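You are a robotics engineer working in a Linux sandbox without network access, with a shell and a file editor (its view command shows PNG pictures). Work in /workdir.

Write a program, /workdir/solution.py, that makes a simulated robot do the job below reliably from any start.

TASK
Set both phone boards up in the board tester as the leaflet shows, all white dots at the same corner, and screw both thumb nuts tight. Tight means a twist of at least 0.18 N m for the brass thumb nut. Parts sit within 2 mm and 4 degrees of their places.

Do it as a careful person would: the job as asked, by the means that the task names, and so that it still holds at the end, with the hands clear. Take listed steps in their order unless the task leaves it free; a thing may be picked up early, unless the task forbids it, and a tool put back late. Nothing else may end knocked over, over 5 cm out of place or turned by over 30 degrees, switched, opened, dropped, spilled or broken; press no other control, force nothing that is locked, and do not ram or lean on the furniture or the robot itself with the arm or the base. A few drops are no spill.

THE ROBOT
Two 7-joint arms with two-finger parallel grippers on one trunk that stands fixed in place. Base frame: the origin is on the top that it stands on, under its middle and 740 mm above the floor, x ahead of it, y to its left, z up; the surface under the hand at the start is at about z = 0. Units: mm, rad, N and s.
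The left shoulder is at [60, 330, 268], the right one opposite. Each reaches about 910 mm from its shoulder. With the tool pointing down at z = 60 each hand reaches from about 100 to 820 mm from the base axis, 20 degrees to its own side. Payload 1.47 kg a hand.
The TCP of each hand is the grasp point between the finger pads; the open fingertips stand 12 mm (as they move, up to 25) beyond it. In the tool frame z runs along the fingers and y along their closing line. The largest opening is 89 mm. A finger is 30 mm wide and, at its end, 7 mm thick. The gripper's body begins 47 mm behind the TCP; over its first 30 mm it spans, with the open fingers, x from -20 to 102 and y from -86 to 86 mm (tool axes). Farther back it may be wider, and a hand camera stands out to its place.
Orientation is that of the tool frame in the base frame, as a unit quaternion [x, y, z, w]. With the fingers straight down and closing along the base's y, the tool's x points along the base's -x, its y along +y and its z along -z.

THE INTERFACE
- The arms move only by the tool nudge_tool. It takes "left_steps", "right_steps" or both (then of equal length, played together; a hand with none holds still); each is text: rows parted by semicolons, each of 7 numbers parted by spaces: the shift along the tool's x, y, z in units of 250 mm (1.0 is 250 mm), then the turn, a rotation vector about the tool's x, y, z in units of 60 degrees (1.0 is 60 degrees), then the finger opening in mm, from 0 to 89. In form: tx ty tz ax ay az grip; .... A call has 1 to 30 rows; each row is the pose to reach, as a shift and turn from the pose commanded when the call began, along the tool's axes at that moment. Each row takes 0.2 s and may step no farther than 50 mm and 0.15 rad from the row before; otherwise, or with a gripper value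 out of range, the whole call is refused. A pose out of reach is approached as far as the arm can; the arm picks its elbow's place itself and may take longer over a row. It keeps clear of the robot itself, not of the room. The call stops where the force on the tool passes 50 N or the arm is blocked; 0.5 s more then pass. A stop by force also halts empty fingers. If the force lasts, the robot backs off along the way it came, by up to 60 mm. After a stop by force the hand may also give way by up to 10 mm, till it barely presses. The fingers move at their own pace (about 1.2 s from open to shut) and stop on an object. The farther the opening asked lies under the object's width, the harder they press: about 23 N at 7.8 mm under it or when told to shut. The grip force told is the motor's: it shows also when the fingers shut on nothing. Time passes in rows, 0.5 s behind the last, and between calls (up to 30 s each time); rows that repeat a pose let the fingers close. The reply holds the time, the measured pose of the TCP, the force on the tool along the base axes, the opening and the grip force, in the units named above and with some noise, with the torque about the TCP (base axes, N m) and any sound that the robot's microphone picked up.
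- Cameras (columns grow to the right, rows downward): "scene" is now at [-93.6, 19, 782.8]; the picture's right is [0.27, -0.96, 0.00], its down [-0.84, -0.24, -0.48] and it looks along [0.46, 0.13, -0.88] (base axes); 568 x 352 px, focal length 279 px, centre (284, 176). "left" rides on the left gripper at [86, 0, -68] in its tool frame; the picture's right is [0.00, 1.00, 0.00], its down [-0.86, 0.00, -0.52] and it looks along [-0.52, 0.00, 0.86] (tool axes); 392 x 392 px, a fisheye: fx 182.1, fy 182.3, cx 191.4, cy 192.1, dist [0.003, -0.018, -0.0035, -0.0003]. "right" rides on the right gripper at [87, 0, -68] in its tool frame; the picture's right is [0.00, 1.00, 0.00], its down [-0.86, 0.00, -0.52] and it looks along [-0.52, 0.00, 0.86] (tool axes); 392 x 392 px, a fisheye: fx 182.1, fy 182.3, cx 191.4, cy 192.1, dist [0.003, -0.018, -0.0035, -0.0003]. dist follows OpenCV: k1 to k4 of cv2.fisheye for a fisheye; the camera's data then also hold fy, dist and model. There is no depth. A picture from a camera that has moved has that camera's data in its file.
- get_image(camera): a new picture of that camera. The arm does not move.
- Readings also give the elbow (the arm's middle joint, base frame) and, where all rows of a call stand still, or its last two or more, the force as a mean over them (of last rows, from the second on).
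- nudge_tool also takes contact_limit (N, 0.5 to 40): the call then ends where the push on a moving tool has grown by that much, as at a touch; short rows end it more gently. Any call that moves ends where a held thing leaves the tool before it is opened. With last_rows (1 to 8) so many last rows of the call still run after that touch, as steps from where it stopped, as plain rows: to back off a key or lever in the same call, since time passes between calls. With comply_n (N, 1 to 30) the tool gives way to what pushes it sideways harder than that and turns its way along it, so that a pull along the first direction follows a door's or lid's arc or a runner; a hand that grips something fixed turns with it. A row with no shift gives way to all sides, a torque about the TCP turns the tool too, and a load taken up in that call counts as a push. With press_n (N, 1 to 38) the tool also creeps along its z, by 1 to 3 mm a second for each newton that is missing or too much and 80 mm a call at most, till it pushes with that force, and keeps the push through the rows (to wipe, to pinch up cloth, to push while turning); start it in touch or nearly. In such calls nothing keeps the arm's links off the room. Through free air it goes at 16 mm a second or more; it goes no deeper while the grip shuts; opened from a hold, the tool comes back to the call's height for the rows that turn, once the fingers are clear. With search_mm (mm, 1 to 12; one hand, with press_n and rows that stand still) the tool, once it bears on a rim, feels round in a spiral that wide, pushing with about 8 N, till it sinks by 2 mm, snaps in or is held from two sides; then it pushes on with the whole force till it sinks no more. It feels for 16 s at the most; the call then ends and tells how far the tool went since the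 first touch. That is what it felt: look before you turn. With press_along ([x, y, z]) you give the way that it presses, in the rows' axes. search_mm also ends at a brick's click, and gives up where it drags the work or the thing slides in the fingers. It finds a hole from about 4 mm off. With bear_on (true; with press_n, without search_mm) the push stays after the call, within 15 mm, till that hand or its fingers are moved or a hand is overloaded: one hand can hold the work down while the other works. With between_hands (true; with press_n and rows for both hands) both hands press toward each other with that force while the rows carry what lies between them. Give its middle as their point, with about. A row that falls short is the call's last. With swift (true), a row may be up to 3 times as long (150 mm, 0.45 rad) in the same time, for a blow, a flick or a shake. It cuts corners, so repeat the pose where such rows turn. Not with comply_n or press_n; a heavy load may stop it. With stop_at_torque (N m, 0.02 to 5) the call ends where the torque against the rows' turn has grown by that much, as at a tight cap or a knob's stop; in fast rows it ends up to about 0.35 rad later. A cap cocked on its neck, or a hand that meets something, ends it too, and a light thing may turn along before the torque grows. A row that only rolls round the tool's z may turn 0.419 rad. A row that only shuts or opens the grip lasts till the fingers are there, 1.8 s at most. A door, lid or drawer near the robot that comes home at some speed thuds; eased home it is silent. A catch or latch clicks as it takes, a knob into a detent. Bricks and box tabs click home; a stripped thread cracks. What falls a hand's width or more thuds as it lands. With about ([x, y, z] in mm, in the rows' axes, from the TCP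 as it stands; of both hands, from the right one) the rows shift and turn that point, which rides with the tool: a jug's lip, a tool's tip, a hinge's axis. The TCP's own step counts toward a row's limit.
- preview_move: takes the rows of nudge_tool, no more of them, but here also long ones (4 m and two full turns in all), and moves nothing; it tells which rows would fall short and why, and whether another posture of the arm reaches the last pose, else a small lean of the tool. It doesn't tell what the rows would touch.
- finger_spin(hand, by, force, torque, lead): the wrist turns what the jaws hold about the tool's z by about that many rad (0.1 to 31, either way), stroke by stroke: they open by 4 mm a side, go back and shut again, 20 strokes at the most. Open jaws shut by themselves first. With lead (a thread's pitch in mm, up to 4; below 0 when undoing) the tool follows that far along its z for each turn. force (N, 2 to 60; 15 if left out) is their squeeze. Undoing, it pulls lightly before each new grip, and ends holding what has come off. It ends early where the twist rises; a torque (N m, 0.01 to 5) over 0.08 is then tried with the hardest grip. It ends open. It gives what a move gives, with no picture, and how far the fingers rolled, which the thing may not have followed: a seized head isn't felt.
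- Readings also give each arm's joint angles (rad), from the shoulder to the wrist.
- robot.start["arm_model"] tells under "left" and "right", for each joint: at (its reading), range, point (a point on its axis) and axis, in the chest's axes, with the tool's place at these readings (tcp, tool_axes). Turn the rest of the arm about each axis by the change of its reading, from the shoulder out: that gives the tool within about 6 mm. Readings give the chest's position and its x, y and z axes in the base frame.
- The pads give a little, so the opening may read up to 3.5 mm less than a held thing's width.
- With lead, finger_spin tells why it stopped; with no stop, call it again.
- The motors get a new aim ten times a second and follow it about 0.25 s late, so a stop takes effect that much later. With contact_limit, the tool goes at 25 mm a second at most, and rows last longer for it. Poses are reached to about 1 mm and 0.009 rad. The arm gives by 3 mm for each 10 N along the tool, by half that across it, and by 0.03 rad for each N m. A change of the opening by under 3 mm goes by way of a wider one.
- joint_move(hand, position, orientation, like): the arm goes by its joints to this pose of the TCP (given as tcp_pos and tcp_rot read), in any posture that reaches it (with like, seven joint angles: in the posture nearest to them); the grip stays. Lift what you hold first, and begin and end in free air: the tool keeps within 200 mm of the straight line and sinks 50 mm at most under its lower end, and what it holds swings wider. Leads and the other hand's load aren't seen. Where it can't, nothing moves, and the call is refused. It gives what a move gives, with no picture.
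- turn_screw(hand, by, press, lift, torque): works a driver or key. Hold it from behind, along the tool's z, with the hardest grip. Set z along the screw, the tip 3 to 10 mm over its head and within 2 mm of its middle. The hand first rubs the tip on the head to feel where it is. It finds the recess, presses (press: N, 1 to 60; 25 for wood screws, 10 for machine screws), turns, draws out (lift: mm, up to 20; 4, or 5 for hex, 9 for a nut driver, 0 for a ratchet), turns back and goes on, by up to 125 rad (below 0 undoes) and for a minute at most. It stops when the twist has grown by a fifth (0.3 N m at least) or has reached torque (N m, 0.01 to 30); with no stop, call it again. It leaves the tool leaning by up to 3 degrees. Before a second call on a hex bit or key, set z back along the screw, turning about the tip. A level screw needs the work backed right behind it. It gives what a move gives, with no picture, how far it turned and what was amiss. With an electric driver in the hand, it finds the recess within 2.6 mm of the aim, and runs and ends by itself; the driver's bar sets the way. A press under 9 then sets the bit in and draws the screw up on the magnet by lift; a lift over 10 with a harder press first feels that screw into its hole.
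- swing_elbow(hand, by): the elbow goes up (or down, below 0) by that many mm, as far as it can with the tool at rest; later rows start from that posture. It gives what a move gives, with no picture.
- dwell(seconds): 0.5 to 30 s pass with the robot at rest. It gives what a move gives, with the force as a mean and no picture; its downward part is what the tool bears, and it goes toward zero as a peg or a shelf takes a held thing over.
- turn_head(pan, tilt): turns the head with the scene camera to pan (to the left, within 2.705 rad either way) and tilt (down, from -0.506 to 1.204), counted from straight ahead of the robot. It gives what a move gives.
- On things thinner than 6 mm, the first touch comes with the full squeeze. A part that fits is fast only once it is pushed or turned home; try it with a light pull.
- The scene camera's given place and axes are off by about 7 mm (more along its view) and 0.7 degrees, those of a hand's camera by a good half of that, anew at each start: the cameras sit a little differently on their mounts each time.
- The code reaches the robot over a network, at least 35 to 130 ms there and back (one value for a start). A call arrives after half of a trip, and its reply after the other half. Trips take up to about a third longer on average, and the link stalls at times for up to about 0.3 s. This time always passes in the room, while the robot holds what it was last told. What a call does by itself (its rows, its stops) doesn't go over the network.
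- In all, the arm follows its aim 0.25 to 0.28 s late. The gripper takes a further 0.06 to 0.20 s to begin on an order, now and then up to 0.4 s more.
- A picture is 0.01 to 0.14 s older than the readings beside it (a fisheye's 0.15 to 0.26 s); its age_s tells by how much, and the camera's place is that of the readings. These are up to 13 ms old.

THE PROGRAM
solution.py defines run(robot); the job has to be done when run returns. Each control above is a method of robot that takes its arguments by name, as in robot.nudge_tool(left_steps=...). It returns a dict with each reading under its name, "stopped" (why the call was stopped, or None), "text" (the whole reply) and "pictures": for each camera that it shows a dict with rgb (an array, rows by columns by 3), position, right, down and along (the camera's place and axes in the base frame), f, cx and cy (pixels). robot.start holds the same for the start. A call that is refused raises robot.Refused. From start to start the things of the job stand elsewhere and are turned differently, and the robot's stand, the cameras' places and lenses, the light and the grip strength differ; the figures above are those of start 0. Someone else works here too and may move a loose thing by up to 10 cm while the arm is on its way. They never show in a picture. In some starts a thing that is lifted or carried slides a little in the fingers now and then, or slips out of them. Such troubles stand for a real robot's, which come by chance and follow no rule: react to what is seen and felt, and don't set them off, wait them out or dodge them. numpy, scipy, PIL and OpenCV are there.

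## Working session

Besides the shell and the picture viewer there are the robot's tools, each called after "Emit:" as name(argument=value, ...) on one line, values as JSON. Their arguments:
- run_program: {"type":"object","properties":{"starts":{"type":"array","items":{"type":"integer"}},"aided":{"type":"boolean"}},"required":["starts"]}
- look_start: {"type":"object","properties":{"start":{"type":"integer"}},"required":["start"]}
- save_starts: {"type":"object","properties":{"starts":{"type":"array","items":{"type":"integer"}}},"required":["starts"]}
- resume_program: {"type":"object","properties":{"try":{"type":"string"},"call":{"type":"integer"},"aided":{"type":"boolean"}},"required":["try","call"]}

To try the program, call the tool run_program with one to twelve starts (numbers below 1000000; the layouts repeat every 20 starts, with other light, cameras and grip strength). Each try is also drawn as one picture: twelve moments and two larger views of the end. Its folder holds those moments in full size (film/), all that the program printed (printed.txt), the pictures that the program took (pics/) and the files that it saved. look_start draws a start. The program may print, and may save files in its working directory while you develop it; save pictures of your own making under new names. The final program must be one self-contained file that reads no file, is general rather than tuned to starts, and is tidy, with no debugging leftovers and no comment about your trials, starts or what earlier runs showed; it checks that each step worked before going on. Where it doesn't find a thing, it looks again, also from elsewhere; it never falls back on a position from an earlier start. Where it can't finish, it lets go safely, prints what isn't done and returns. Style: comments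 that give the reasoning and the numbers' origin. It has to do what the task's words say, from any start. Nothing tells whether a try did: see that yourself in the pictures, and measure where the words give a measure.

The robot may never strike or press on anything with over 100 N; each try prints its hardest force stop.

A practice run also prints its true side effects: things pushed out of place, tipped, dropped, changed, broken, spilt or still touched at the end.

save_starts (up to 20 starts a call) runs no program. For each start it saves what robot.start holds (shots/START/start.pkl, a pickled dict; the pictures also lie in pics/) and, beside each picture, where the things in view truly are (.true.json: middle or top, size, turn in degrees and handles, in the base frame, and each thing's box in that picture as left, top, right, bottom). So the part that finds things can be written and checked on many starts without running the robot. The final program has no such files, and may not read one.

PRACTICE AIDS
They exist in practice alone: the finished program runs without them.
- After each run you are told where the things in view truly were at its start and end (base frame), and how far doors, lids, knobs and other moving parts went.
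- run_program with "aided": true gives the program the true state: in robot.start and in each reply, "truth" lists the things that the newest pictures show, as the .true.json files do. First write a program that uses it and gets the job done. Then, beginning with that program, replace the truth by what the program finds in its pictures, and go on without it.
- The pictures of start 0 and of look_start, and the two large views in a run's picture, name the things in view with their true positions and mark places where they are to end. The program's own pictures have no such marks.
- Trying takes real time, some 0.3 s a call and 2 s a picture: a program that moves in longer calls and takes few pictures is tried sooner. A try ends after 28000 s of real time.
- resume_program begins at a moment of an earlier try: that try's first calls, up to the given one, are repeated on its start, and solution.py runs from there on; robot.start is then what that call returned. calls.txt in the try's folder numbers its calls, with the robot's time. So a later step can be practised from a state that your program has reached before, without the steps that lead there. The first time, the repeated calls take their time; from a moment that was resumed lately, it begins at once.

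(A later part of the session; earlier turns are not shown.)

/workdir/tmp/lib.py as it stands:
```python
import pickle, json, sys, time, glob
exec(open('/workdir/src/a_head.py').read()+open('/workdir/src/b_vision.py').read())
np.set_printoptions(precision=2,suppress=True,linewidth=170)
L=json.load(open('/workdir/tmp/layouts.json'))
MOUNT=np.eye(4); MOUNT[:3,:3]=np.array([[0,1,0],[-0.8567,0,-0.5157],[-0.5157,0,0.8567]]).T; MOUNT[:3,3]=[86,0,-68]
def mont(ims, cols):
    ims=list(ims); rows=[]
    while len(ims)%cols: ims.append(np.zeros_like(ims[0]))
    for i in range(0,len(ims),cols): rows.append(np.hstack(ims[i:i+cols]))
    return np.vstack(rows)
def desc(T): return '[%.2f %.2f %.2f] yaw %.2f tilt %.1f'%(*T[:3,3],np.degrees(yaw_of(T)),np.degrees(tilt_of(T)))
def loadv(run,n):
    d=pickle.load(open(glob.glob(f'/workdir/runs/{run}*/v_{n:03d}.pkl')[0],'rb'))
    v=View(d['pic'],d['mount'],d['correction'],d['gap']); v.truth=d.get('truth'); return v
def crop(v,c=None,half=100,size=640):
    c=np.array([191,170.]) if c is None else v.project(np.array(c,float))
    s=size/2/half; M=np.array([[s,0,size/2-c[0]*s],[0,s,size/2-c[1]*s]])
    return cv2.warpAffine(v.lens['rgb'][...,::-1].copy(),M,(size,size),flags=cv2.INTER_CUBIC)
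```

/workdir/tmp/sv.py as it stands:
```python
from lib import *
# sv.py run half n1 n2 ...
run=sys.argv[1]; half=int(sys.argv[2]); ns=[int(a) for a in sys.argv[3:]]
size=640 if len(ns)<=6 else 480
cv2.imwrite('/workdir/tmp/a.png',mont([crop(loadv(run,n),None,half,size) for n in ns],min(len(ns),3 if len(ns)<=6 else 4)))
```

```bash
cd /workdir; awk '$1+0>=240 && $1+0<=480' runs/025_start40/printed.txt | grep -v "  grip \|settle in\|spot \|fit_edges tester" | cut -c1-200 | head -90
```

```text
 241.6 #217   feel from [ 0.26  0.   15.83] free miss [ 0.46 -0.4   0.33] rot [-0.07  0.09 -0.18] z 36.0 F [0.1, 0.8, 0.2] gap 35.8
 244.1 #220 look 20 left [419.5 -68.0 35.6] yaw 78.9 lean [ 0. -0.] j7 125 elbow z 501 
 244.1    best_fit logic board [419.76 -69.50 16.54] yaw -100.99 tilt 1.2 q 0.98
 244.1    note held says [419.51 -67.75 16.52] yaw -101.13 tilt 0.1 bias [-1.67  0.58 -0.02] TRUE [419.0, -69.0] yaw -101.0 tilt 0 z [17.0, 20.0]
 253.8 #226 look 21 left [262.8 58.6 100.4] yaw -95.0 lean [-0.2  0.1] j7 -44 elbow z 566 
 253.8    best_fit logic board [262.46 59.98 81.20] yaw 85.15 tilt 1.3 q 0.86
 253.8 SLIDE logic board [-0.00 0.00 -0.10] yaw 0.00 tilt 0.0 q 0.86
 253.8    follow held says [262.68 58.29 81.19] yaw 85.00 tilt 0.3 bias [-1.67  0.37 -0.02] TRUE [262.0, 59.0] yaw 85.0 tilt 0 z [82.0, 85.0]
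 253.8    fit_edges pin plate [257.70 23.87 29.45] yaw 84.50 tilt 0.0 q 0.94 n 78 TRUE [257.0, 23.0] yaw 84.0 tilt 0 z [29.0, 38.0] 
 259.8 #232   approach in 5 calls miss [-0.32  0.8  -0.72] rot [-0.12 -0.15 -0.02]
 261.4 #233   feel from [-0.32  0.8   6.78] TOUCH miss [ 0.68 -1.    3.98] rot [ 0.37 -0.17 -0.02] z 63.3 F [0.3, -0.6, 0.7] gap 25.9
 270.4 >> sits logic board
 273.0 #248 look 22 left [261.8 59.8 99.4] yaw -95.5 lean [-0.3 -0.3] j7 -45 elbow z 564 
 273.0    fit_edges pin plate [257.07 23.69 28.85] yaw 84.53 tilt 0.0 q 0.85 n 97 TRUE [256.0, 23.0] yaw 85.0 tilt 0 z [29.0, 38.0] 
 273.0 OFF logic board [2.73 -2.06 0.00] yaw 0.36 tilt 0.0 q 0.72  TRUE [259.0, 24.0] yaw 85.0 tilt 0 z [38.0, 41.0]
 273.0    fit_edges logic board [259.38 26.22 34.85] yaw 84.89 tilt 0.0 q 0.72 n 63 TRUE [259.0, 24.0] yaw 85.0 tilt 0 z [38.0, 41.0] 
 273.0    measure logic board [259.00 23.96 39.38] yaw 84.60 tilt 2.2 q 0.98 n 85 TRUE [259.0, 24.0] yaw 85.0 tilt 0 z [38.0, 41.0] 
 273.0 >> press_home logic board  
 280.0 #253   approach in 3 calls miss [ 0.2  -0.26 -0.54] rot [-0.15  0.33 -0.2 ]
 282.0 #254   feel from [ 0.2  -0.26 11.46] TOUCH miss [ 0.6  -0.86  6.16] rot [-0.09 -0.24  0.45] z 65.7 F [-0.6, -0.4, -0.1] gap 5.0
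 289.6 << press_home False
 292.2 #263 look 23 left [262.4 58.1 99.3] yaw -95.6 lean [-0.1 -0.3] j7 -44 elbow z 565 
 292.2    fit_edges pin plate [257.12 23.52 29.12] yaw 84.62 tilt 0.0 q 0.89 n 101 TRUE [256.0, 23.0] yaw 85.0 tilt 0 z [29.0, 38.0] 
 292.2 OFF logic board [0.78 -3.14 0.00] yaw 1.45 tilt 0.0 q 0.77  TRUE [259.0, 23.0] yaw 85.0 tilt 7 z [35.0, 42.0]
 292.2    fit_edges logic board [260.32 24.00 35.12] yaw 86.07 tilt 0.0 q 0.77 n 67 TRUE [259.0, 23.0] yaw 85.0 tilt 7 z [35.0, 42.0] 
 292.2    measure logic board [260.17 22.89 38.29] yaw 85.63 tilt 7.1 q 0.94 n 82 TRUE [259.0, 23.0] yaw 85.0 tilt 7 z [35.0, 42.0] 
 292.2 >> press_home logic board  
 298.7 #268   approach in 3 calls miss [ 0.13  0.31 -0.34] rot [-0.07  0.25  0.24]
 300.9 #269   feel from [ 0.13  0.31 11.66] TOUCH miss [0.13 0.51 5.86] rot [-0.17 -0.32  0.24] z 65.4 F [-0.2, 0.3, 0.8] gap 3.2
 308.7 << press_home False
 311.3 #278 look 24 left [260.5 58.1 98.4] yaw -95.5 lean [-0.3  0. ] j7 -45 elbow z 568 
 311.3    fit_edges pin plate [256.90 22.80 29.09] yaw 84.57 tilt 0.0 q 0.89 n 101 TRUE [256.0, 22.0] yaw 85.0 tilt 0 z [29.0, 38.0] 
 311.3 OFF logic board [0.79 -2.58 0.00] yaw 0.72 tilt 0.0 q 0.86  TRUE [259.0, 22.0] yaw 85.0 tilt 7 z [35.0, 42.0]
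 311.3    fit_edges logic board [259.55 23.35 35.09] yaw 85.29 tilt 0.0 q 0.86 n 75 TRUE [259.0, 22.0] yaw 85.0 tilt 7 z [35.0, 42.0] 
 311.3    measure logic board [259.46 22.63 36.99] yaw 85.16 tilt 7.1 q 1.00 n 87 TRUE [259.0, 22.0] yaw 85.0 tilt 7 z [35.0, 42.0] 
 311.3 >> press_home logic board  
 318.1 #283   approach in 3 calls miss [ 0.44  0.07 -0.34] rot [-0.33 -0.15 -0.11]
 320.2 #284   feel from [ 0.44  0.07 11.66] TOUCH miss [ 0.64 -1.13  6.06] rot [ 0.16 -0.01 -0.11] z 65.6 F [-1.5, 1.0, 1.2] gap 4.4
 328.0 << press_home False
 330.6 #293 look 25 left [262.5 57.9 99.7] yaw -95.4 lean [-0.  -0.1] j7 -45 elbow z 564 
 330.6    fit_edges pin plate [257.10 23.38 28.97] yaw 84.55 tilt 0.0 q 0.85 n 97 TRUE [256.0, 23.0] yaw 85.0 tilt 0 z [29.0, 38.0] 
 330.6 OFF logic board [0.36 -1.96 0.00] yaw 0.36 tilt 0.0 q 0.89  TRUE [258.0, 22.0] yaw 85.0 tilt 7 z [35.0, 41.0]
 330.6    fit_edges logic board [259.09 23.55 34.97] yaw 84.91 tilt 0.0 q 0.89 n 77 TRUE [258.0, 22.0] yaw 85.0 tilt 7 z [35.0, 41.0] 
 330.6 >> press_home logic board  
 336.7 #298   approach in 3 calls miss [ 0.31  0.15 -0.54] rot [0.25 0.07 0.14]
 338.8 #299   feel from [ 0.31  0.15 11.46] TOUCH miss [-0.59 -0.45  5.56] rot [-0.08 -0.08  0.14] z 65.1 F [0.6, -0.2, 0.4] gap 3.3
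 346.1 << press_home False
 346.1 << sits False
 346.1 SETBACK the logic board is not in its place
 346.1 >> recover
 350.6 #312 look 26 left [265.5 77.0 98.6] yaw -95.4 lean [ 0.2 -0. ] j7 -47 elbow z 563 
 350.6    measure logic board [259.18 22.68 36.95] yaw 84.72 tilt 8.6 q 0.97 n 94 TRUE [258.0, 22.0] yaw 85.0 tilt 7 z [35.0, 41.0] 
 350.6 >> second_look  logic board  
 354.0 #319 look 27 left [256.7 23.0 98.4] yaw -95.2 lean [8.8 1.6] j7 -31 elbow z 566 
 354.0    measure logic board [259.06 22.74 36.80] yaw 84.81 tilt 8.2 q 0.96 n 162 TRUE [258.0, 22.0] yaw 85.0 tilt 7 z [35.0, 41.0] 
 354.0 >> sits logic board
 357.2 #325 look 28 left [262.3 59.7 100.0] yaw -95.2 lean [0.2 0. ] j7 -45 elbow z 566 
 357.2    fit_edges pin plate [257.08 23.15 28.98] yaw 84.56 tilt 0.0 q 0.87 n 99 TRUE [256.0, 22.0] yaw 85.0 tilt 0 z [29.0, 38.0] 
 357.2 OFF logic board [0.39 -1.94 0.00] yaw 0.40 tilt 0.0 q 0.90  TRUE [258.0, 22.0] yaw 85.0 tilt 7 z [35.0, 41.0]
 357.2    fit_edges logic board [259.05 23.35 34.98] yaw 84.96 tilt 0.0 q 0.90 n 87 TRUE [258.0, 22.0] yaw 85.0 tilt 7 z [35.0, 41.0] 
 357.2 >> press_home logic board  
 363.5 #330   approach in 3 calls miss [-0.05 -0.25 -0.44] rot [ 0.08 -0.08 -0.15]
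 365.3 #331   feel from [-0.05 -0.25 11.56] TOUCH miss [0.25 0.25 5.96] rot [ 0.08 -0.08 -0.15] z 65.5 F [0.1, 0.0, 0.6] gap 3.8
 372.6 << press_home False
 375.2 #340 look 29 left [261.7 58.0 98.4] yaw -95.2 lean [ 0.2 -0. ] j7 -45 elbow z 565 
 375.2    fit_edges pin plate [256.99 22.93 29.04] yaw 84.54 tilt 0.0 q 0.92 n 105 TRUE [256.0, 22.0] yaw 85.0 tilt 0 z [29.0, 38.0] 
 375.2 OFF logic board [0.21 -1.63 0.00] yaw 0.06 tilt 0.0 q 0.87  TRUE [257.0, 22.0] yaw 85.0 tilt 7 z [35.0, 41.0]
 375.2    fit_edges logic board [258.63 22.98 35.04] yaw 84.60 tilt 0.0 q 0.87 n 84 TRUE [257.0, 22.0] yaw 85.0 tilt 7 z [35.0, 41.0] 
 375.2 >> press_home logic board  
 380.9 #345   approach in 3 calls miss [ 0.67 -0.18  0.46] rot [ 0.15 -0.17 -0.19]
 382.9 #346   feel from [ 0.67 -0.18 12.46] TOUCH miss [0.57 0.72 5.96] rot [ 0.08 -0.08 -0.28] z 65.5 F [0.3, 0.2, 0.0] gap 4.8
 390.2 << press_home False
 392.7 #355 look 30 left [261.0 59.2 100.1] yaw -95.5 lean [-0.1  0. ] j7 -46 elbow z 566 
 392.7    fit_edges pin plate [256.95 22.96 28.76] yaw 84.58 tilt 0.0 q 0.86 n 98 TRUE [256.0, 22.0] yaw 85.0 tilt 0 z [29.0, 38.0] 
 392.7 OFF logic board [-0.18 -1.58 0.00] yaw 0.17 tilt 0.0 q 0.88  TRUE [257.0, 22.0] yaw 85.0 tilt 7 z [35.0, 41.0]
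 392.7    fit_edges logic board [258.50 22.63 34.76] yaw 84.75 tilt 0.0 q 0.88 n 85 TRUE [257.0, 22.0] yaw 85.0 tilt 7 z [35.0, 41.0] 
 392.7 >> press_home logic board  
 398.7 #360   approach in 3 calls miss [ 0.3  -0.83  0.16] rot [-0.42 -0.22 -0.18]
 400.8 #361   feel from [ 0.3  -0.83 12.16] TOUCH miss [0.4  0.37 5.96] rot [ 0.07 -0.25 -0.27] z 65.5 F [-1.0, -0.1, 1.3] gap 4.5
 407.6 << press_home False
 410.2 #370 look 31 left [263.0 58.3 100.1] yaw -95.6 lean [-0.4  0.1] j7 -46 elbow z 563 
 410.2    fit_edges pin plate [257.22 22.84 29.32] yaw 84.55 tilt 0.0 q 0.83 n 95 TRUE [256.0, 22.0] yaw 85.0 tilt 0 z [29.0, 38.0] 
 410.2 OFF logic board [0.00 -1.32 0.00] yaw 0.23 tilt 0.0 q 0.84  TRUE [257.0, 22.0] yaw 85.0 tilt 7 z [35.0, 41.0]
 410.2    fit_edges logic board [258.53 22.72 35.32] yaw 84.77 tilt 0.0 q 0.84 n 81 TRUE [257.0, 22.0] yaw 85.0 tilt 7 z [35.0, 41.0] 
 410.2 >> press_home logic board  
 416.1 #375   approach in 3 calls miss [ 0.97 -0.12 -0.44] rot [-0.01 -0.16  0.12]
 418.0 #376   feel from [ 0.97 -0.12 11.56] TOUCH miss [ 0.27 -0.02  5.86] rot [-0.01 -0.16  0.12] z 65.4 F [0.0, 0.1, 0.6] gap 3.3
 425.0 << press_home False
 425.0 << sits False
 427.8 #387 look 32 left [259.7 79.5 99.0] yaw -95.0 lean [8.8 1.5] j7 -40 elbow z 558 
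```

```bash
cd /workdir; awk '$1+0>=232 && $1+0<=272' runs/025_start40/printed.txt | grep -v "spot " | cut -c1-200; for f in runs/02[0-5]_*/printed.txt; do grep -H -B12 -A6 "<< press_home False" $f | grep -E "OFF|<< press_home" | head -5 | sed 's/printed.txt.//' | cut -c6-150; done; python3 tmp/sv.py 025_start40 45 21 22 23 25 29 31
```

```text
 232.2   grip 36.0 gap 35.8 force 0.0 F [0.0, -0.3, -0.1] z 101.1
 238.7 #216   approach in 5 calls miss [0.26 0.   0.18] rot [-0.02 -0.16  0.23]
 241.6 #217   feel from [ 0.26  0.   15.83] free miss [ 0.46 -0.4   0.33] rot [-0.07  0.09 -0.18] z 36.0 F [0.1, 0.8, 0.2] gap 35.8
 241.6   settle in 0 calls miss [ 0.46 -0.4  -0.32]
 243.3   grip 18.0 gap 25.9 force 27.3 F [0.1, -0.5, 0.2] z 36.1
 244.1 #220 look 20 left [419.5 -68.0 35.6] yaw 78.9 lean [ 0. -0.] j7 125 elbow z 501 
 244.1    best_fit logic board [419.76 -69.50 16.54] yaw -100.99 tilt 1.2 q 0.98
 244.1    note held says [419.51 -67.75 16.52] yaw -101.13 tilt 0.1 bias [-1.67  0.58 -0.02] TRUE [419.0, -69.0] yaw -101.0 tilt 0 z [17.0, 20.0]
 253.8 #226 look 21 left [262.8 58.6 100.4] yaw -95.0 lean [-0.2  0.1] j7 -44 elbow z 566 
 253.8    best_fit logic board [262.46 59.98 81.20] yaw 85.15 tilt 1.3 q 0.86
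 253.8 SLIDE logic board [-0.00 0.00 -0.10] yaw 0.00 tilt 0.0 q 0.86
 253.8    follow held says [262.68 58.29 81.19] yaw 85.00 tilt 0.3 bias [-1.67  0.37 -0.02] TRUE [262.0, 59.0] yaw 85.0 tilt 0 z [82.0, 85.0]
 253.8    fit_edges tester base [257.45 23.42 0.45] yaw 84.48 tilt 0.0 q 0.96 n 99 TRUE [256.0, 22.0] yaw 85.0 tilt 0 z [0.0, 58.0] 
 253.8    fit_edges pin plate [257.70 23.87 29.45] yaw 84.50 tilt 0.0 q 0.94 n 78 TRUE [257.0, 23.0] yaw 84.0 tilt 0 z [29.0, 38.0] 
 259.8 #232   approach in 5 calls miss [-0.32  0.8  -0.72] rot [-0.12 -0.15 -0.02]
 261.4 #233   feel from [-0.32  0.8   6.78] TOUCH miss [ 0.68 -1.    3.98] rot [ 0.37 -0.17 -0.02] z 63.3 F [0.3, -0.6, 0.7] gap 25.9
 266.2   settle in 6 calls miss [ 0.48 -0.2   0.2 ]
 267.4   grip 36.0 gap 35.6 force 0.1 F [0.8, 0.6, 1.4] z 62.6
 270.4   grip 89.0 gap 88.5 force 0.1 F [-0.8, -0.3, 0.4] z 99.7
 270.4 >> sits logic board
021_start22/ 150.6 OFF signal board [1.79 -0.15 0.00] yaw -0.49 tilt 0.0 q 0.73  TRUE [133.0, 101.0] yaw 90.0 tilt 4 z [26.0, 33.0]
021_start22/ 164.1 << press_home False
021_start22/ 166.4 OFF signal board [-0.38 -0.10 -0.00] yaw 0.36 tilt 0.0 q 1.00  TRUE [133.0, 98.0] yaw 91.0 tilt 0 z [26.0, 29.0]
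021_start28/ 126.3 OFF signal board [-4.25 0.15 0.00] yaw 0.06 tilt 0.0 q 0.82  TRUE [365.0, 118.0] yaw 21.0 tilt 3 z [26.0, 32.0]
021_start28/ 139.7 << press_home False
021_start28/ 141.9 OFF signal board [0.33 0.22 -0.00] yaw -0.07 tilt 0.0 q 0.99  TRUE [368.0, 119.0] yaw 21.0 tilt 0 z [26.0, 29.0]
021_start36/ 368.4 OFF logic board [2.93 -0.58 0.00] yaw -1.08 tilt 0.0 q 0.79  TRUE [239.0, 190.0] yaw 150.0 tilt 4 z [35.0, 42.0]
021_start36/ 381.9 << press_home False
021_start36/ 384.1 OFF logic board [2.59 -0.76 0.00] yaw -1.74 tilt 0.0 q 0.74  TRUE [239.0, 190.0] yaw 150.0 tilt 4 z [35.0, 42.0]
021_start36/ 397.8 << press_home False
021_start36/ 400.0 OFF logic board [2.34 -0.70 0.00] yaw -1.56 tilt 0.0 q 0.77  TRUE [240.0, 190.0] yaw 150.0 tilt 4 z [35.0, 42.0]
021_start37/ 211.3 OFF logic board [-0.14 -0.07 -0.00] yaw -0.32 tilt 0.0 q 0.55  TRUE [333.0, 127.0] yaw -118.0 tilt 4 z [35.0, 43.0]
021_start37/ 227.1 << press_home False
021_start37/ 229.4 OFF logic board [2.76 -0.52 0.00] yaw -0.18 tilt 0.0 q 0.69  TRUE [334.0, 130.0] yaw -118.0 tilt 4 z [35.0, 42.0]
021_start37/ 244.4 << press_home False
021_start37/ 246.9 OFF logic board [1.51 -0.53 0.00] yaw -0.07 tilt 0.0 q 0.67  TRUE [334.0, 132.0] yaw -118.0 tilt 4 z [35.0, 42.0]
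022_start29/ 131.9 OFF signal board [-0.56 -1.39 0.00] yaw -1.45 tilt 0.0 q 0.94  TRUE [333.0, 158.0] yaw -16.0 tilt 7 z [26.0, 32.0]
022_start29/ 146.7 << press_home False
022_start29/ 148.9 OFF signal board [-0.22 0.35 0.00] yaw -0.26 tilt 0.0 q 0.94  TRUE [334.0, 160.0] yaw -15.0 tilt 0 z [26.0, 29.0]
022_start29/ 258.3 OFF logic board [-1.63 -0.29 0.00] yaw 0.10 tilt 0.0 q 0.59  TRUE [331.0, 159.0] yaw -15.0 tilt 3 z [35.0, 41.0]
022_start29/ 273.5 << press_home False
022_start31/ 154.7 OFF signal board [-1.59 0.40 0.00] yaw -0.77 tilt 0.0 q 0.98  TRUE [439.0, 240.0] yaw 123.0 tilt 3 z [26.0, 32.0]
022_start31/ 170.8 << press_home False
022_start31/ 173.7 OFF signal board [0.33 -0.17 -0.00] yaw 0.36 tilt 0.0 q 0.95  TRUE [438.0, 243.0] yaw 124.0 tilt 0 z [26.0, 29.0]
024_start39/ 273.7 OFF logic board [-1.82 -0.00 0.00] yaw -0.42 tilt 0.0 q 0.76  TRUE [231.0, 164.0] yaw 103.0 tilt 3 z [35.0, 41.0]
024_start39/ 289.2 << press_home False
024_start39/ 292.8 OFF logic board [0.07 -0.48 -0.00] yaw -0.06 tilt 0.0 q 0.86  TRUE [231.0, 167.0] yaw 104.0 tilt 0 z [35.0, 38.0]
025_start40/ 273.0 OFF logic board [2.73 -2.06 0.00] yaw 0.36 tilt 0.0 q 0.72  TRUE [259.0, 24.0] yaw 85.0 tilt 0 z [38.0, 41.0]
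025_start40/ 289.6 << press_home False
025_start40/ 292.2 OFF logic board [0.78 -3.14 0.00] yaw 1.45 tilt 0.0 q 0.77  TRUE [259.0, 23.0] yaw 85.0 tilt 7 z [35.0, 42.0]
025_start40/ 308.7 << press_home False
025_start40/ 311.3 OFF logic board [0.79 -2.58 0.00] yaw 0.72 tilt 0.0 q 0.86  TRUE [259.0, 22.0] yaw 85.0 tilt 7 z [35.0, 42.0]
025_start57/ 121.6 OFF signal board [-0.83 1.49 0.00] yaw 1.78 tilt 0.0 q 0.98  TRUE [337.0, 132.0] yaw -117.0 tilt 6 z [26.0, 34.0]
025_start57/ 137.5 << press_home False
025_start57/ 140.2 OFF signal board [0.19 -0.38 -0.00] yaw -0.21 tilt 0.0 q 0.99  TRUE [335.0, 132.0] yaw -118.0 tilt 0 z [26.0, 29.0]
```

View /workdir/tmp/a.png

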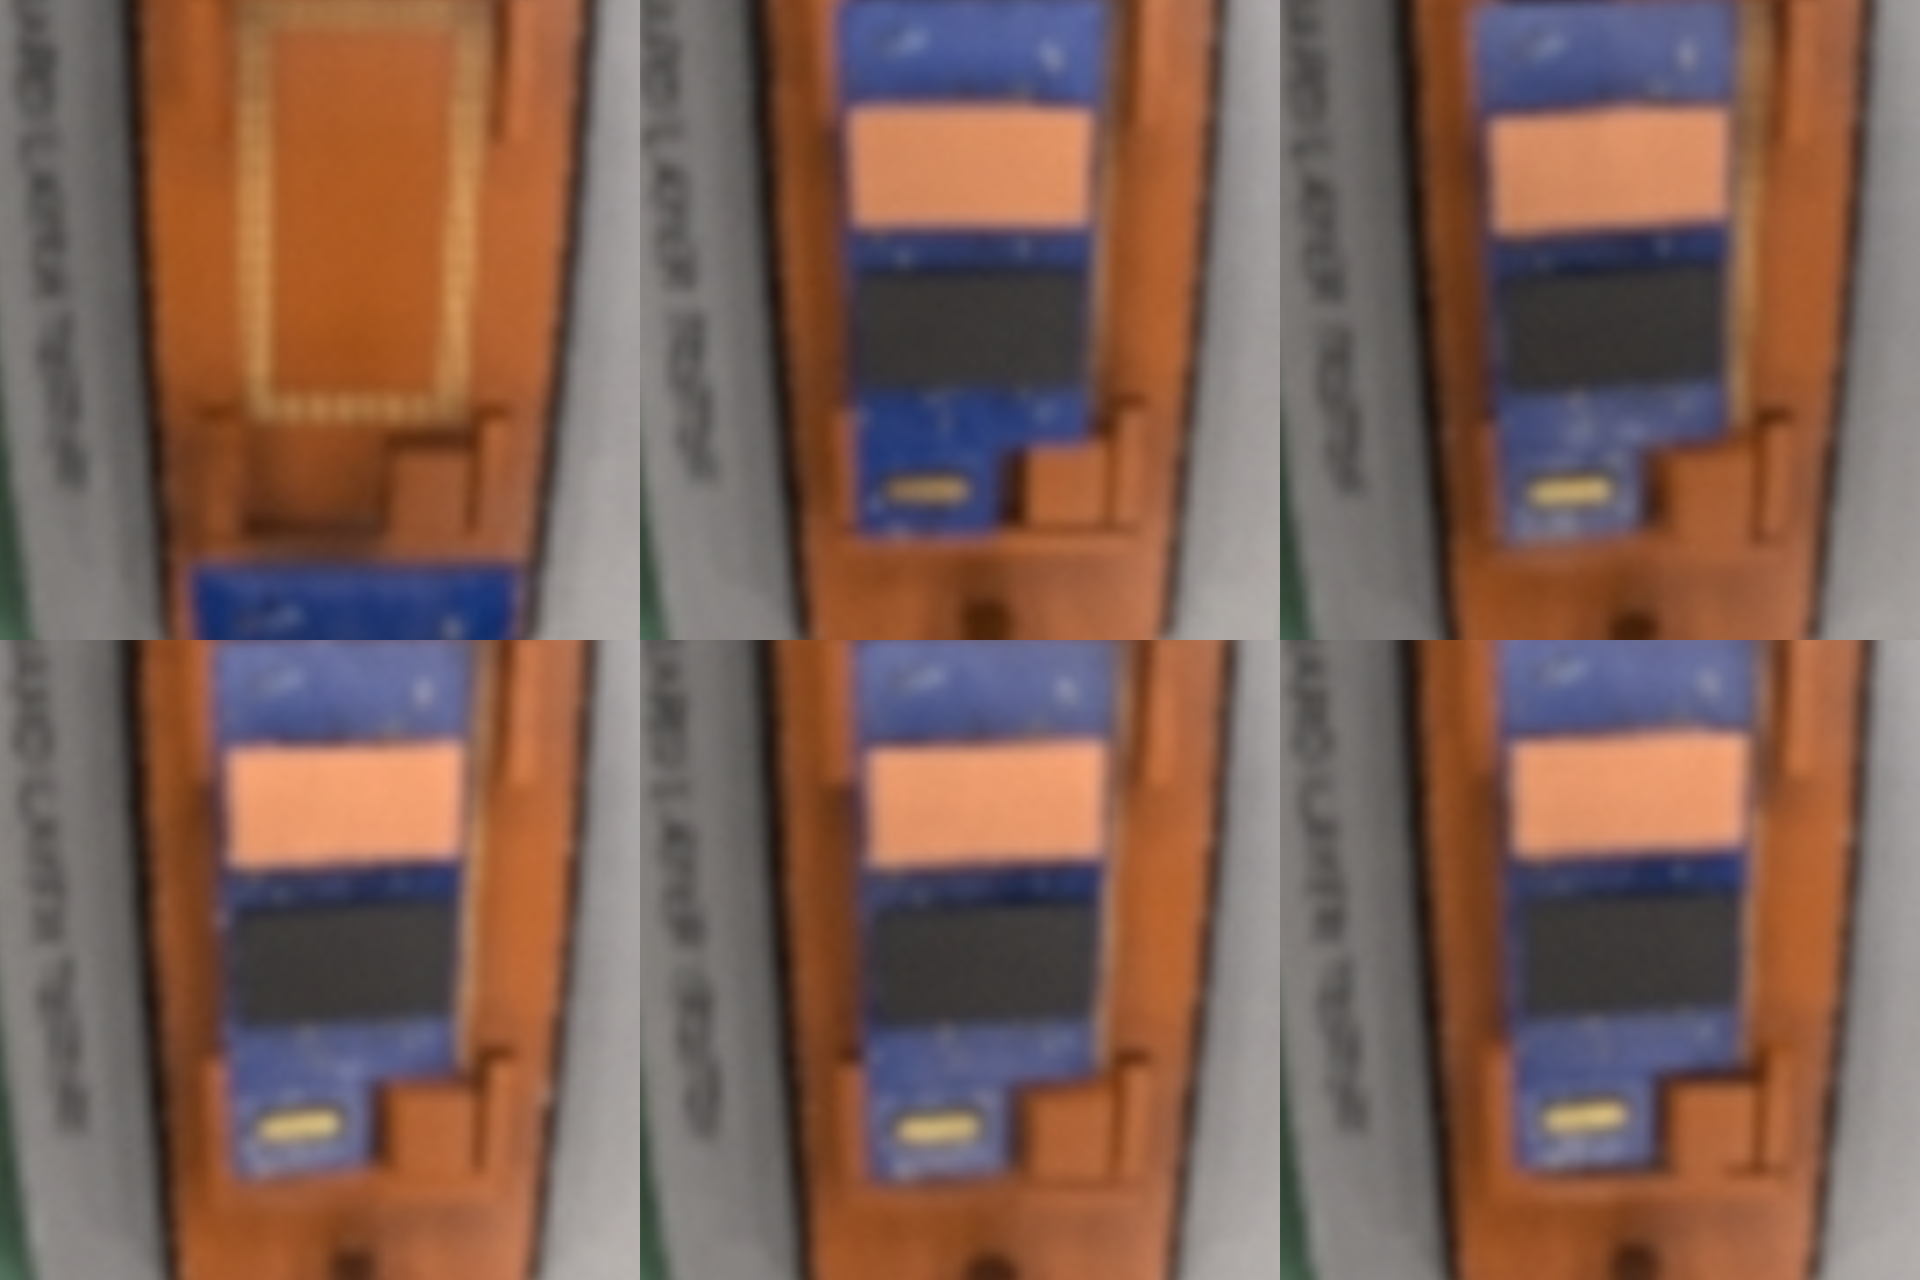

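Emit:
save_starts(starts=[57])

```text
shots/57: start.pkl, pics/000_scene.true.json, pics/000_right.true.json, pics/000_left.true.json
```

```bash
cd /workdir && wc -l src/*.py && cat build.sh && cat src/a_head.py
```

```text
  253 src/a_head.py
  420 src/b_vision.py
  240 src/c_arm.py
  900 src/d_job.py
  125 src/dev.py
 1938 total
#!/bin/sh
# ./build.sh [dev [experiment.py]]
cd /workdir
cat src/a_head.py src/b_vision.py src/c_arm.py src/d_job.py > solution.py
[ "$1" = dev ] && cat src/dev.py >> solution.py
[ -n "$2" ] && cat "$2" >> solution.py
python3 -m py_compile solution.py && echo built
"""Set both phone boards up in the board tester and screw its two thumb nuts tight.

The leaflet's order is: black locating plate, green signal board, orange pin plate, blue
logic board, red pressure plate, two brass nuts. All white dots lie at one corner and the
boards' narrow tabs point away from it.

Things are found by colour in the hand cameras' pictures and then measured by fitting their
edges. Each part is looked at again just before it is taken, in the hand just before it is
set down, and in its place afterwards; a part that is not where it belongs is taken again.
What has slipped out of the fingers is searched for; a nut that has tipped over is stood up,
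and a part that has landed upside down is turned over by passing it to the other hand.

Units are mm, rad and N. A pose is a 4 x 4 matrix in the base frame.
"""
from dataclasses import dataclass

import cv2
import numpy as np
from scipy.ndimage import gaussian_filter1d, map_coordinates
from scipy.optimize import least_squares
from scipy.spatial.transform import Rotation

UP = np.array([0.0, 0.0, 1.0])
inv = np.linalg.inv
norm = np.linalg.norm
rad = np.radians


class Setback(Exception):
    """A step did not work out; a fresh look and another attempt may mend it."""


class Missing(Exception):
    """A thing was not found within reach, although the whole bench was searched."""


class Unfinished(Exception):
    """The job cannot go on."""


# ---------------------------------------------------------------------------- geometry

def wrap(angle):
    return (angle + np.pi) % (2 * np.pi) - np.pi


def pose(place=(0, 0, 0), turn=(0, 0, 0)):
    """The pose with this position and rotation vector."""
    result = np.eye(4)
    result[:3, :3] = Rotation.from_rotvec(np.array(turn, float)).as_matrix()
    result[:3, 3] = place
    return result


def level(place, yaw):
    return pose(place, (0, 0, yaw))


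def shifted(frame, by):
    return pose(by) @ frame


def at_height(frame, z):
    return shifted(frame, (0, 0, z - frame[2, 3]))


def apply(frame, points):
    return np.asarray(points, float) @ frame[:3, :3].T + frame[:3, 3]


def turn_of(frame):
    return Rotation.from_matrix(frame[:3, :3]).as_rotvec()


def yaw_of(frame):
    return np.arctan2(frame[1, 0], frame[0, 0])


def tilt_of(frame):
    return np.arccos(np.clip(frame[2, 2], -1, 1))


def apart(a, b):
    """The horizontal distance of two poses."""
    return norm(a[:2, 3] - b[:2, 3])


def close(a, b, distance, angle):
    step = inv(a) @ b
    return norm(step[:3, 3]) < distance and norm(turn_of(step)) < angle


def turn_between(a, b):
    """The shortest rotation vector that takes unit vector a to b."""
    axis = np.cross(a, b)
    if norm(axis) < 1e-9:
        return np.zeros(3) if a @ b > 0 else np.array([np.pi, 0, 0])
    return axis / norm(axis) * np.arctan2(norm(axis), a @ b)


FLIP = pose(turn=(np.pi, 0, 0))


def tool_pose(place, yaw, lean=(0, 0, 0)):
    """Fingers down, camera side toward yaw, then leant by a rotation vector in tool axes."""
    return level(place, yaw) @ FLIP @ pose(turn=lean)


def yaw_and_lean(tool):
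    lean = turn_between(-UP, tool[:3, 2])
    upright = pose(turn=-lean) @ tool
    return yaw_of(upright), upright[:3, :3].T @ lean


# ---------------------------------------------------------------------------- the things
# A part's frame lies in the middle of its underside, z up, with the white dot toward
# (-x, -y). The sizes were measured in calibrated close-ups and by touch.

def box(x0, x1, y0, y1):
    return np.array([(x0, y0), (x1, y0), (x1, y1), (x0, y1)], float)


def disc(x, y, radius, count=16):
    angle = np.arange(count) * 2 * np.pi / count
    return np.c_[x + radius * np.cos(angle), y + radius * np.sin(angle)]


def edge_points(polygon, top, depth, spacing, inset=0.0):
    """Rows of (x, y, z, outward normal x, y, depth of the side face below that edge)."""
    rows = []
    for a, b in zip(polygon, np.roll(polygon, -1, axis=0)):
        length = norm(b - a)
        way = (b - a) / length
        count = max(1, round((length - 2 * inset) / spacing))
        for s in inset + (np.arange(count) + 0.5) / count * (length - 2 * inset):
            rows.append([*(a + way * s), top, way[1], -way[0], depth])
    return np.array(rows)


def ring_points(x, y, radius, top, depth=0.0, count=10):
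    normals = disc(0, 0, 1, count)
    return np.c_[normals * radius + (x, y), np.full(count, top), normals, np.full(count, depth)]


@dataclass(eq=False)
class Shape:
    name: str
    colour: str
    outline: np.ndarray     # counter-clockwise
    top: float              # height of the main upper face
    edges: np.ndarray       # see edge_points
    patches: list           # (colour, polygon) painted over the main colour
    seat: float = 0.0       # height of the underside in the finished stack
    dot: tuple = None

    @property
    def width(self):
        return np.ptp(self.outline[:, 1])

    @property
    def length(self):
        return np.ptp(self.outline[:, 0])


POST_X = 48.0
POST_TOP = 58.0
THREAD_TOP = 52.0
BASE_TOP = 20.0
DOT_RADIUS = 3.5


def plate(name, colour, width, top, seat, patches=()):
    outline = box(-60, 60, -width / 2, width / 2)
    dot = (-54.2, 6 - width / 2)
    edges = [edge_points(outline, top, top, 3.5, inset=4), ring_points(*dot, DOT_RADIUS, top),
             ring_points(POST_X, 0, 3.4, top), ring_points(-POST_X, 0, 3.4, top)]
    edges += [edge_points(polygon, top, 0, 3.5, inset=1) for _, polygon in patches]
    return Shape(name, colour, outline, top, np.vstack(edges), list(patches), seat, dot)


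def board(name, colour, seat, chips):
    """A 1.2 mm board with chips 1.5 high. These end only 1 mm from its long sides, where
    the two edges would blur into one, so those stretches are left out."""
    outline = np.array([(-31, -13), (31, -13), (31, 3), (19, 3), (19, 13), (-31, 13)], float)
    rim, edges, patches = edge_points(outline, 1.2, 1.2, 1.5, inset=1), [], []
    for chip_colour, x0, x1 in chips:
        rim = rim[(rim[:, 0] < x0 - 1.5) | (rim[:, 0] > x1 + 1.5)]
        patches.append((chip_colour, box(x0, x1, -12, 12)))
        points = edge_points(patches[-1][1], 2.7, 1.5, 2, inset=1.5)
        edges.append(points[np.abs(points[:, 3]) > 0.5])
    return Shape(name, colour, outline, 1.2, np.vstack([rim, *edges]), patches, seat)


def underside(shape, colour, height):
    """The same part lying upside down, on its chips or on its pocket's walls."""
    outline = shape.outline[::-1] * (1, -1)
    windows = [patch for patch in shape.patches if patch[0] is None]
    edges = [edge_points(outline, height, shape.top, shape.width / 14, inset=shape.width / 12)]
    edges += [edge_points(polygon, height, 0, 3.5, inset=1) for _, polygon in windows]
    edges += [ring_points(x, 0, 3.4, height) for x in (-POST_X, POST_X) if shape.dot]
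    return Shape(shape.name, colour, outline, height, np.vstack(edges), windows)


# The base's rounded rim shows as an edge 1 mm under its top.
BASE = Shape("tester base", "grey", box(-75, 75, -45, 45), BASE_TOP,
             np.vstack([edge_points(box(-74.85, 74.85, -44.85, 44.85), 19, 19, 4, inset=2),
                        ring_points(-66.8, -36.2, DOT_RADIUS, BASE_TOP)]),
             [(None, box(-64, 64, -30, 30))], dot=(-66.8, -36.2))
LOCATING = plate("locating plate", "black", 52, 6.0, 20.0)
SIGNAL = board("signal board", "green", 26.0, [("grey", -22, -6.1), ("grey", 0.1, 12)])
PIN = plate("pin plate", "orange", 44, 6.0, 29.0)
LOGIC = board("logic board", "blue", 35.0, [("copper", -20, -8.1), ("black", -3, 11)])
PRESSURE = plate("pressure plate", "red", 40, 8.0, 38.0, [(None, box(-14, 14, -7, 7))])
STACK = [LOCATING, SIGNAL, PIN, LOGIC, PRESSURE]
BOARDS = [SIGNAL, LOGIC]
CHIP_TOP = 2.7
UNDERSIDE = {shape: underside(shape, colour, height) for shape, colour, height in (
    (LOCATING, "black", 9.0), (SIGNAL, "bare green", CHIP_TOP), (PIN, "orange", 9.0),
    (LOGIC, "blue", CHIP_TOP), (PRESSURE, "red", 8.0))}

# The nut is a knurled head on a narrower hub. Its top face ends 0.6 mm short of the knurl.
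NUT_RADIUS, NUT_HEIGHT, HUB_RADIUS, HUB_HEIGHT, BORE_RADIUS = 13.0, 15.0, 8.0, 6.0, 3.1
HEAD_HEIGHT, HEAD_MIDDLE = NUT_HEIGHT - HUB_HEIGHT, (HUB_HEIGHT + NUT_HEIGHT) / 2
NUT = Shape("thumb nut", "brass", disc(0, 0, NUT_RADIUS), NUT_HEIGHT,
            np.vstack([ring_points(0, 0, NUT_RADIUS - 0.6, NUT_HEIGHT, HEAD_HEIGHT, 40),
                       ring_points(0, 0, BORE_RADIUS, NUT_HEIGHT, count=12)]),
            [(None, disc(0, 0, 4))], seat=46.0)
NUT_ON_HEAD = Shape(NUT.name, NUT.colour, NUT.outline, NUT_HEIGHT,
                    np.vstack([ring_points(0, 0, NUT_RADIUS - 0.6, HEAD_HEIGHT, HEAD_HEIGHT, 30),
                               ring_points(0, 0, HUB_RADIUS - 0.4, NUT_HEIGHT, HUB_HEIGHT, 30),
                               ring_points(0, 0, BORE_RADIUS, NUT_HEIGHT, count=12)]), NUT.patches)

# The leaflet is a sheet 420 wide that leans back by 1 in 2 up to a height of 265.
LEAFLET_HALF, LEAFLET_SLOPE, LEAFLET_TOP = 210.0, 0.5, 265.0


def fingertip(opening):
    """How far the fingertips stand beyond the TCP. They swing on 55 mm links; the formula
    fits touches on the table at openings from 15 to 89 within 0.3 mm."""
    return 25.5 - 55 + np.sqrt(55 ** 2 - (opening / 2 - 8.5) ** 2)


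def finger_corners(opening, side):
    """Corners, in the tool frame, of a hull round one finger and its links."""
    tip, pad = fingertip(opening), opening / 2
    section = [(pad, tip), (pad + 8, tip), (pad + 14, tip - 35), (pad + 42, -47), (pad, -47)]
    return np.array([(x, side * y, z) for x in (-15, 15) for y, z in section])


# Corners of the gripper's body with its camera, and of the whole open hand.
BODY = np.array([(x, y, z) for x in (-38, 38) for y in (-65, 65) for z in (-47, -250)]
                + [(102, y, z) for y in (-25, 25) for z in (-47, -95)], float)
HAND = np.vstack([BODY, finger_corners(89, 1), finger_corners(89, -1)])
```

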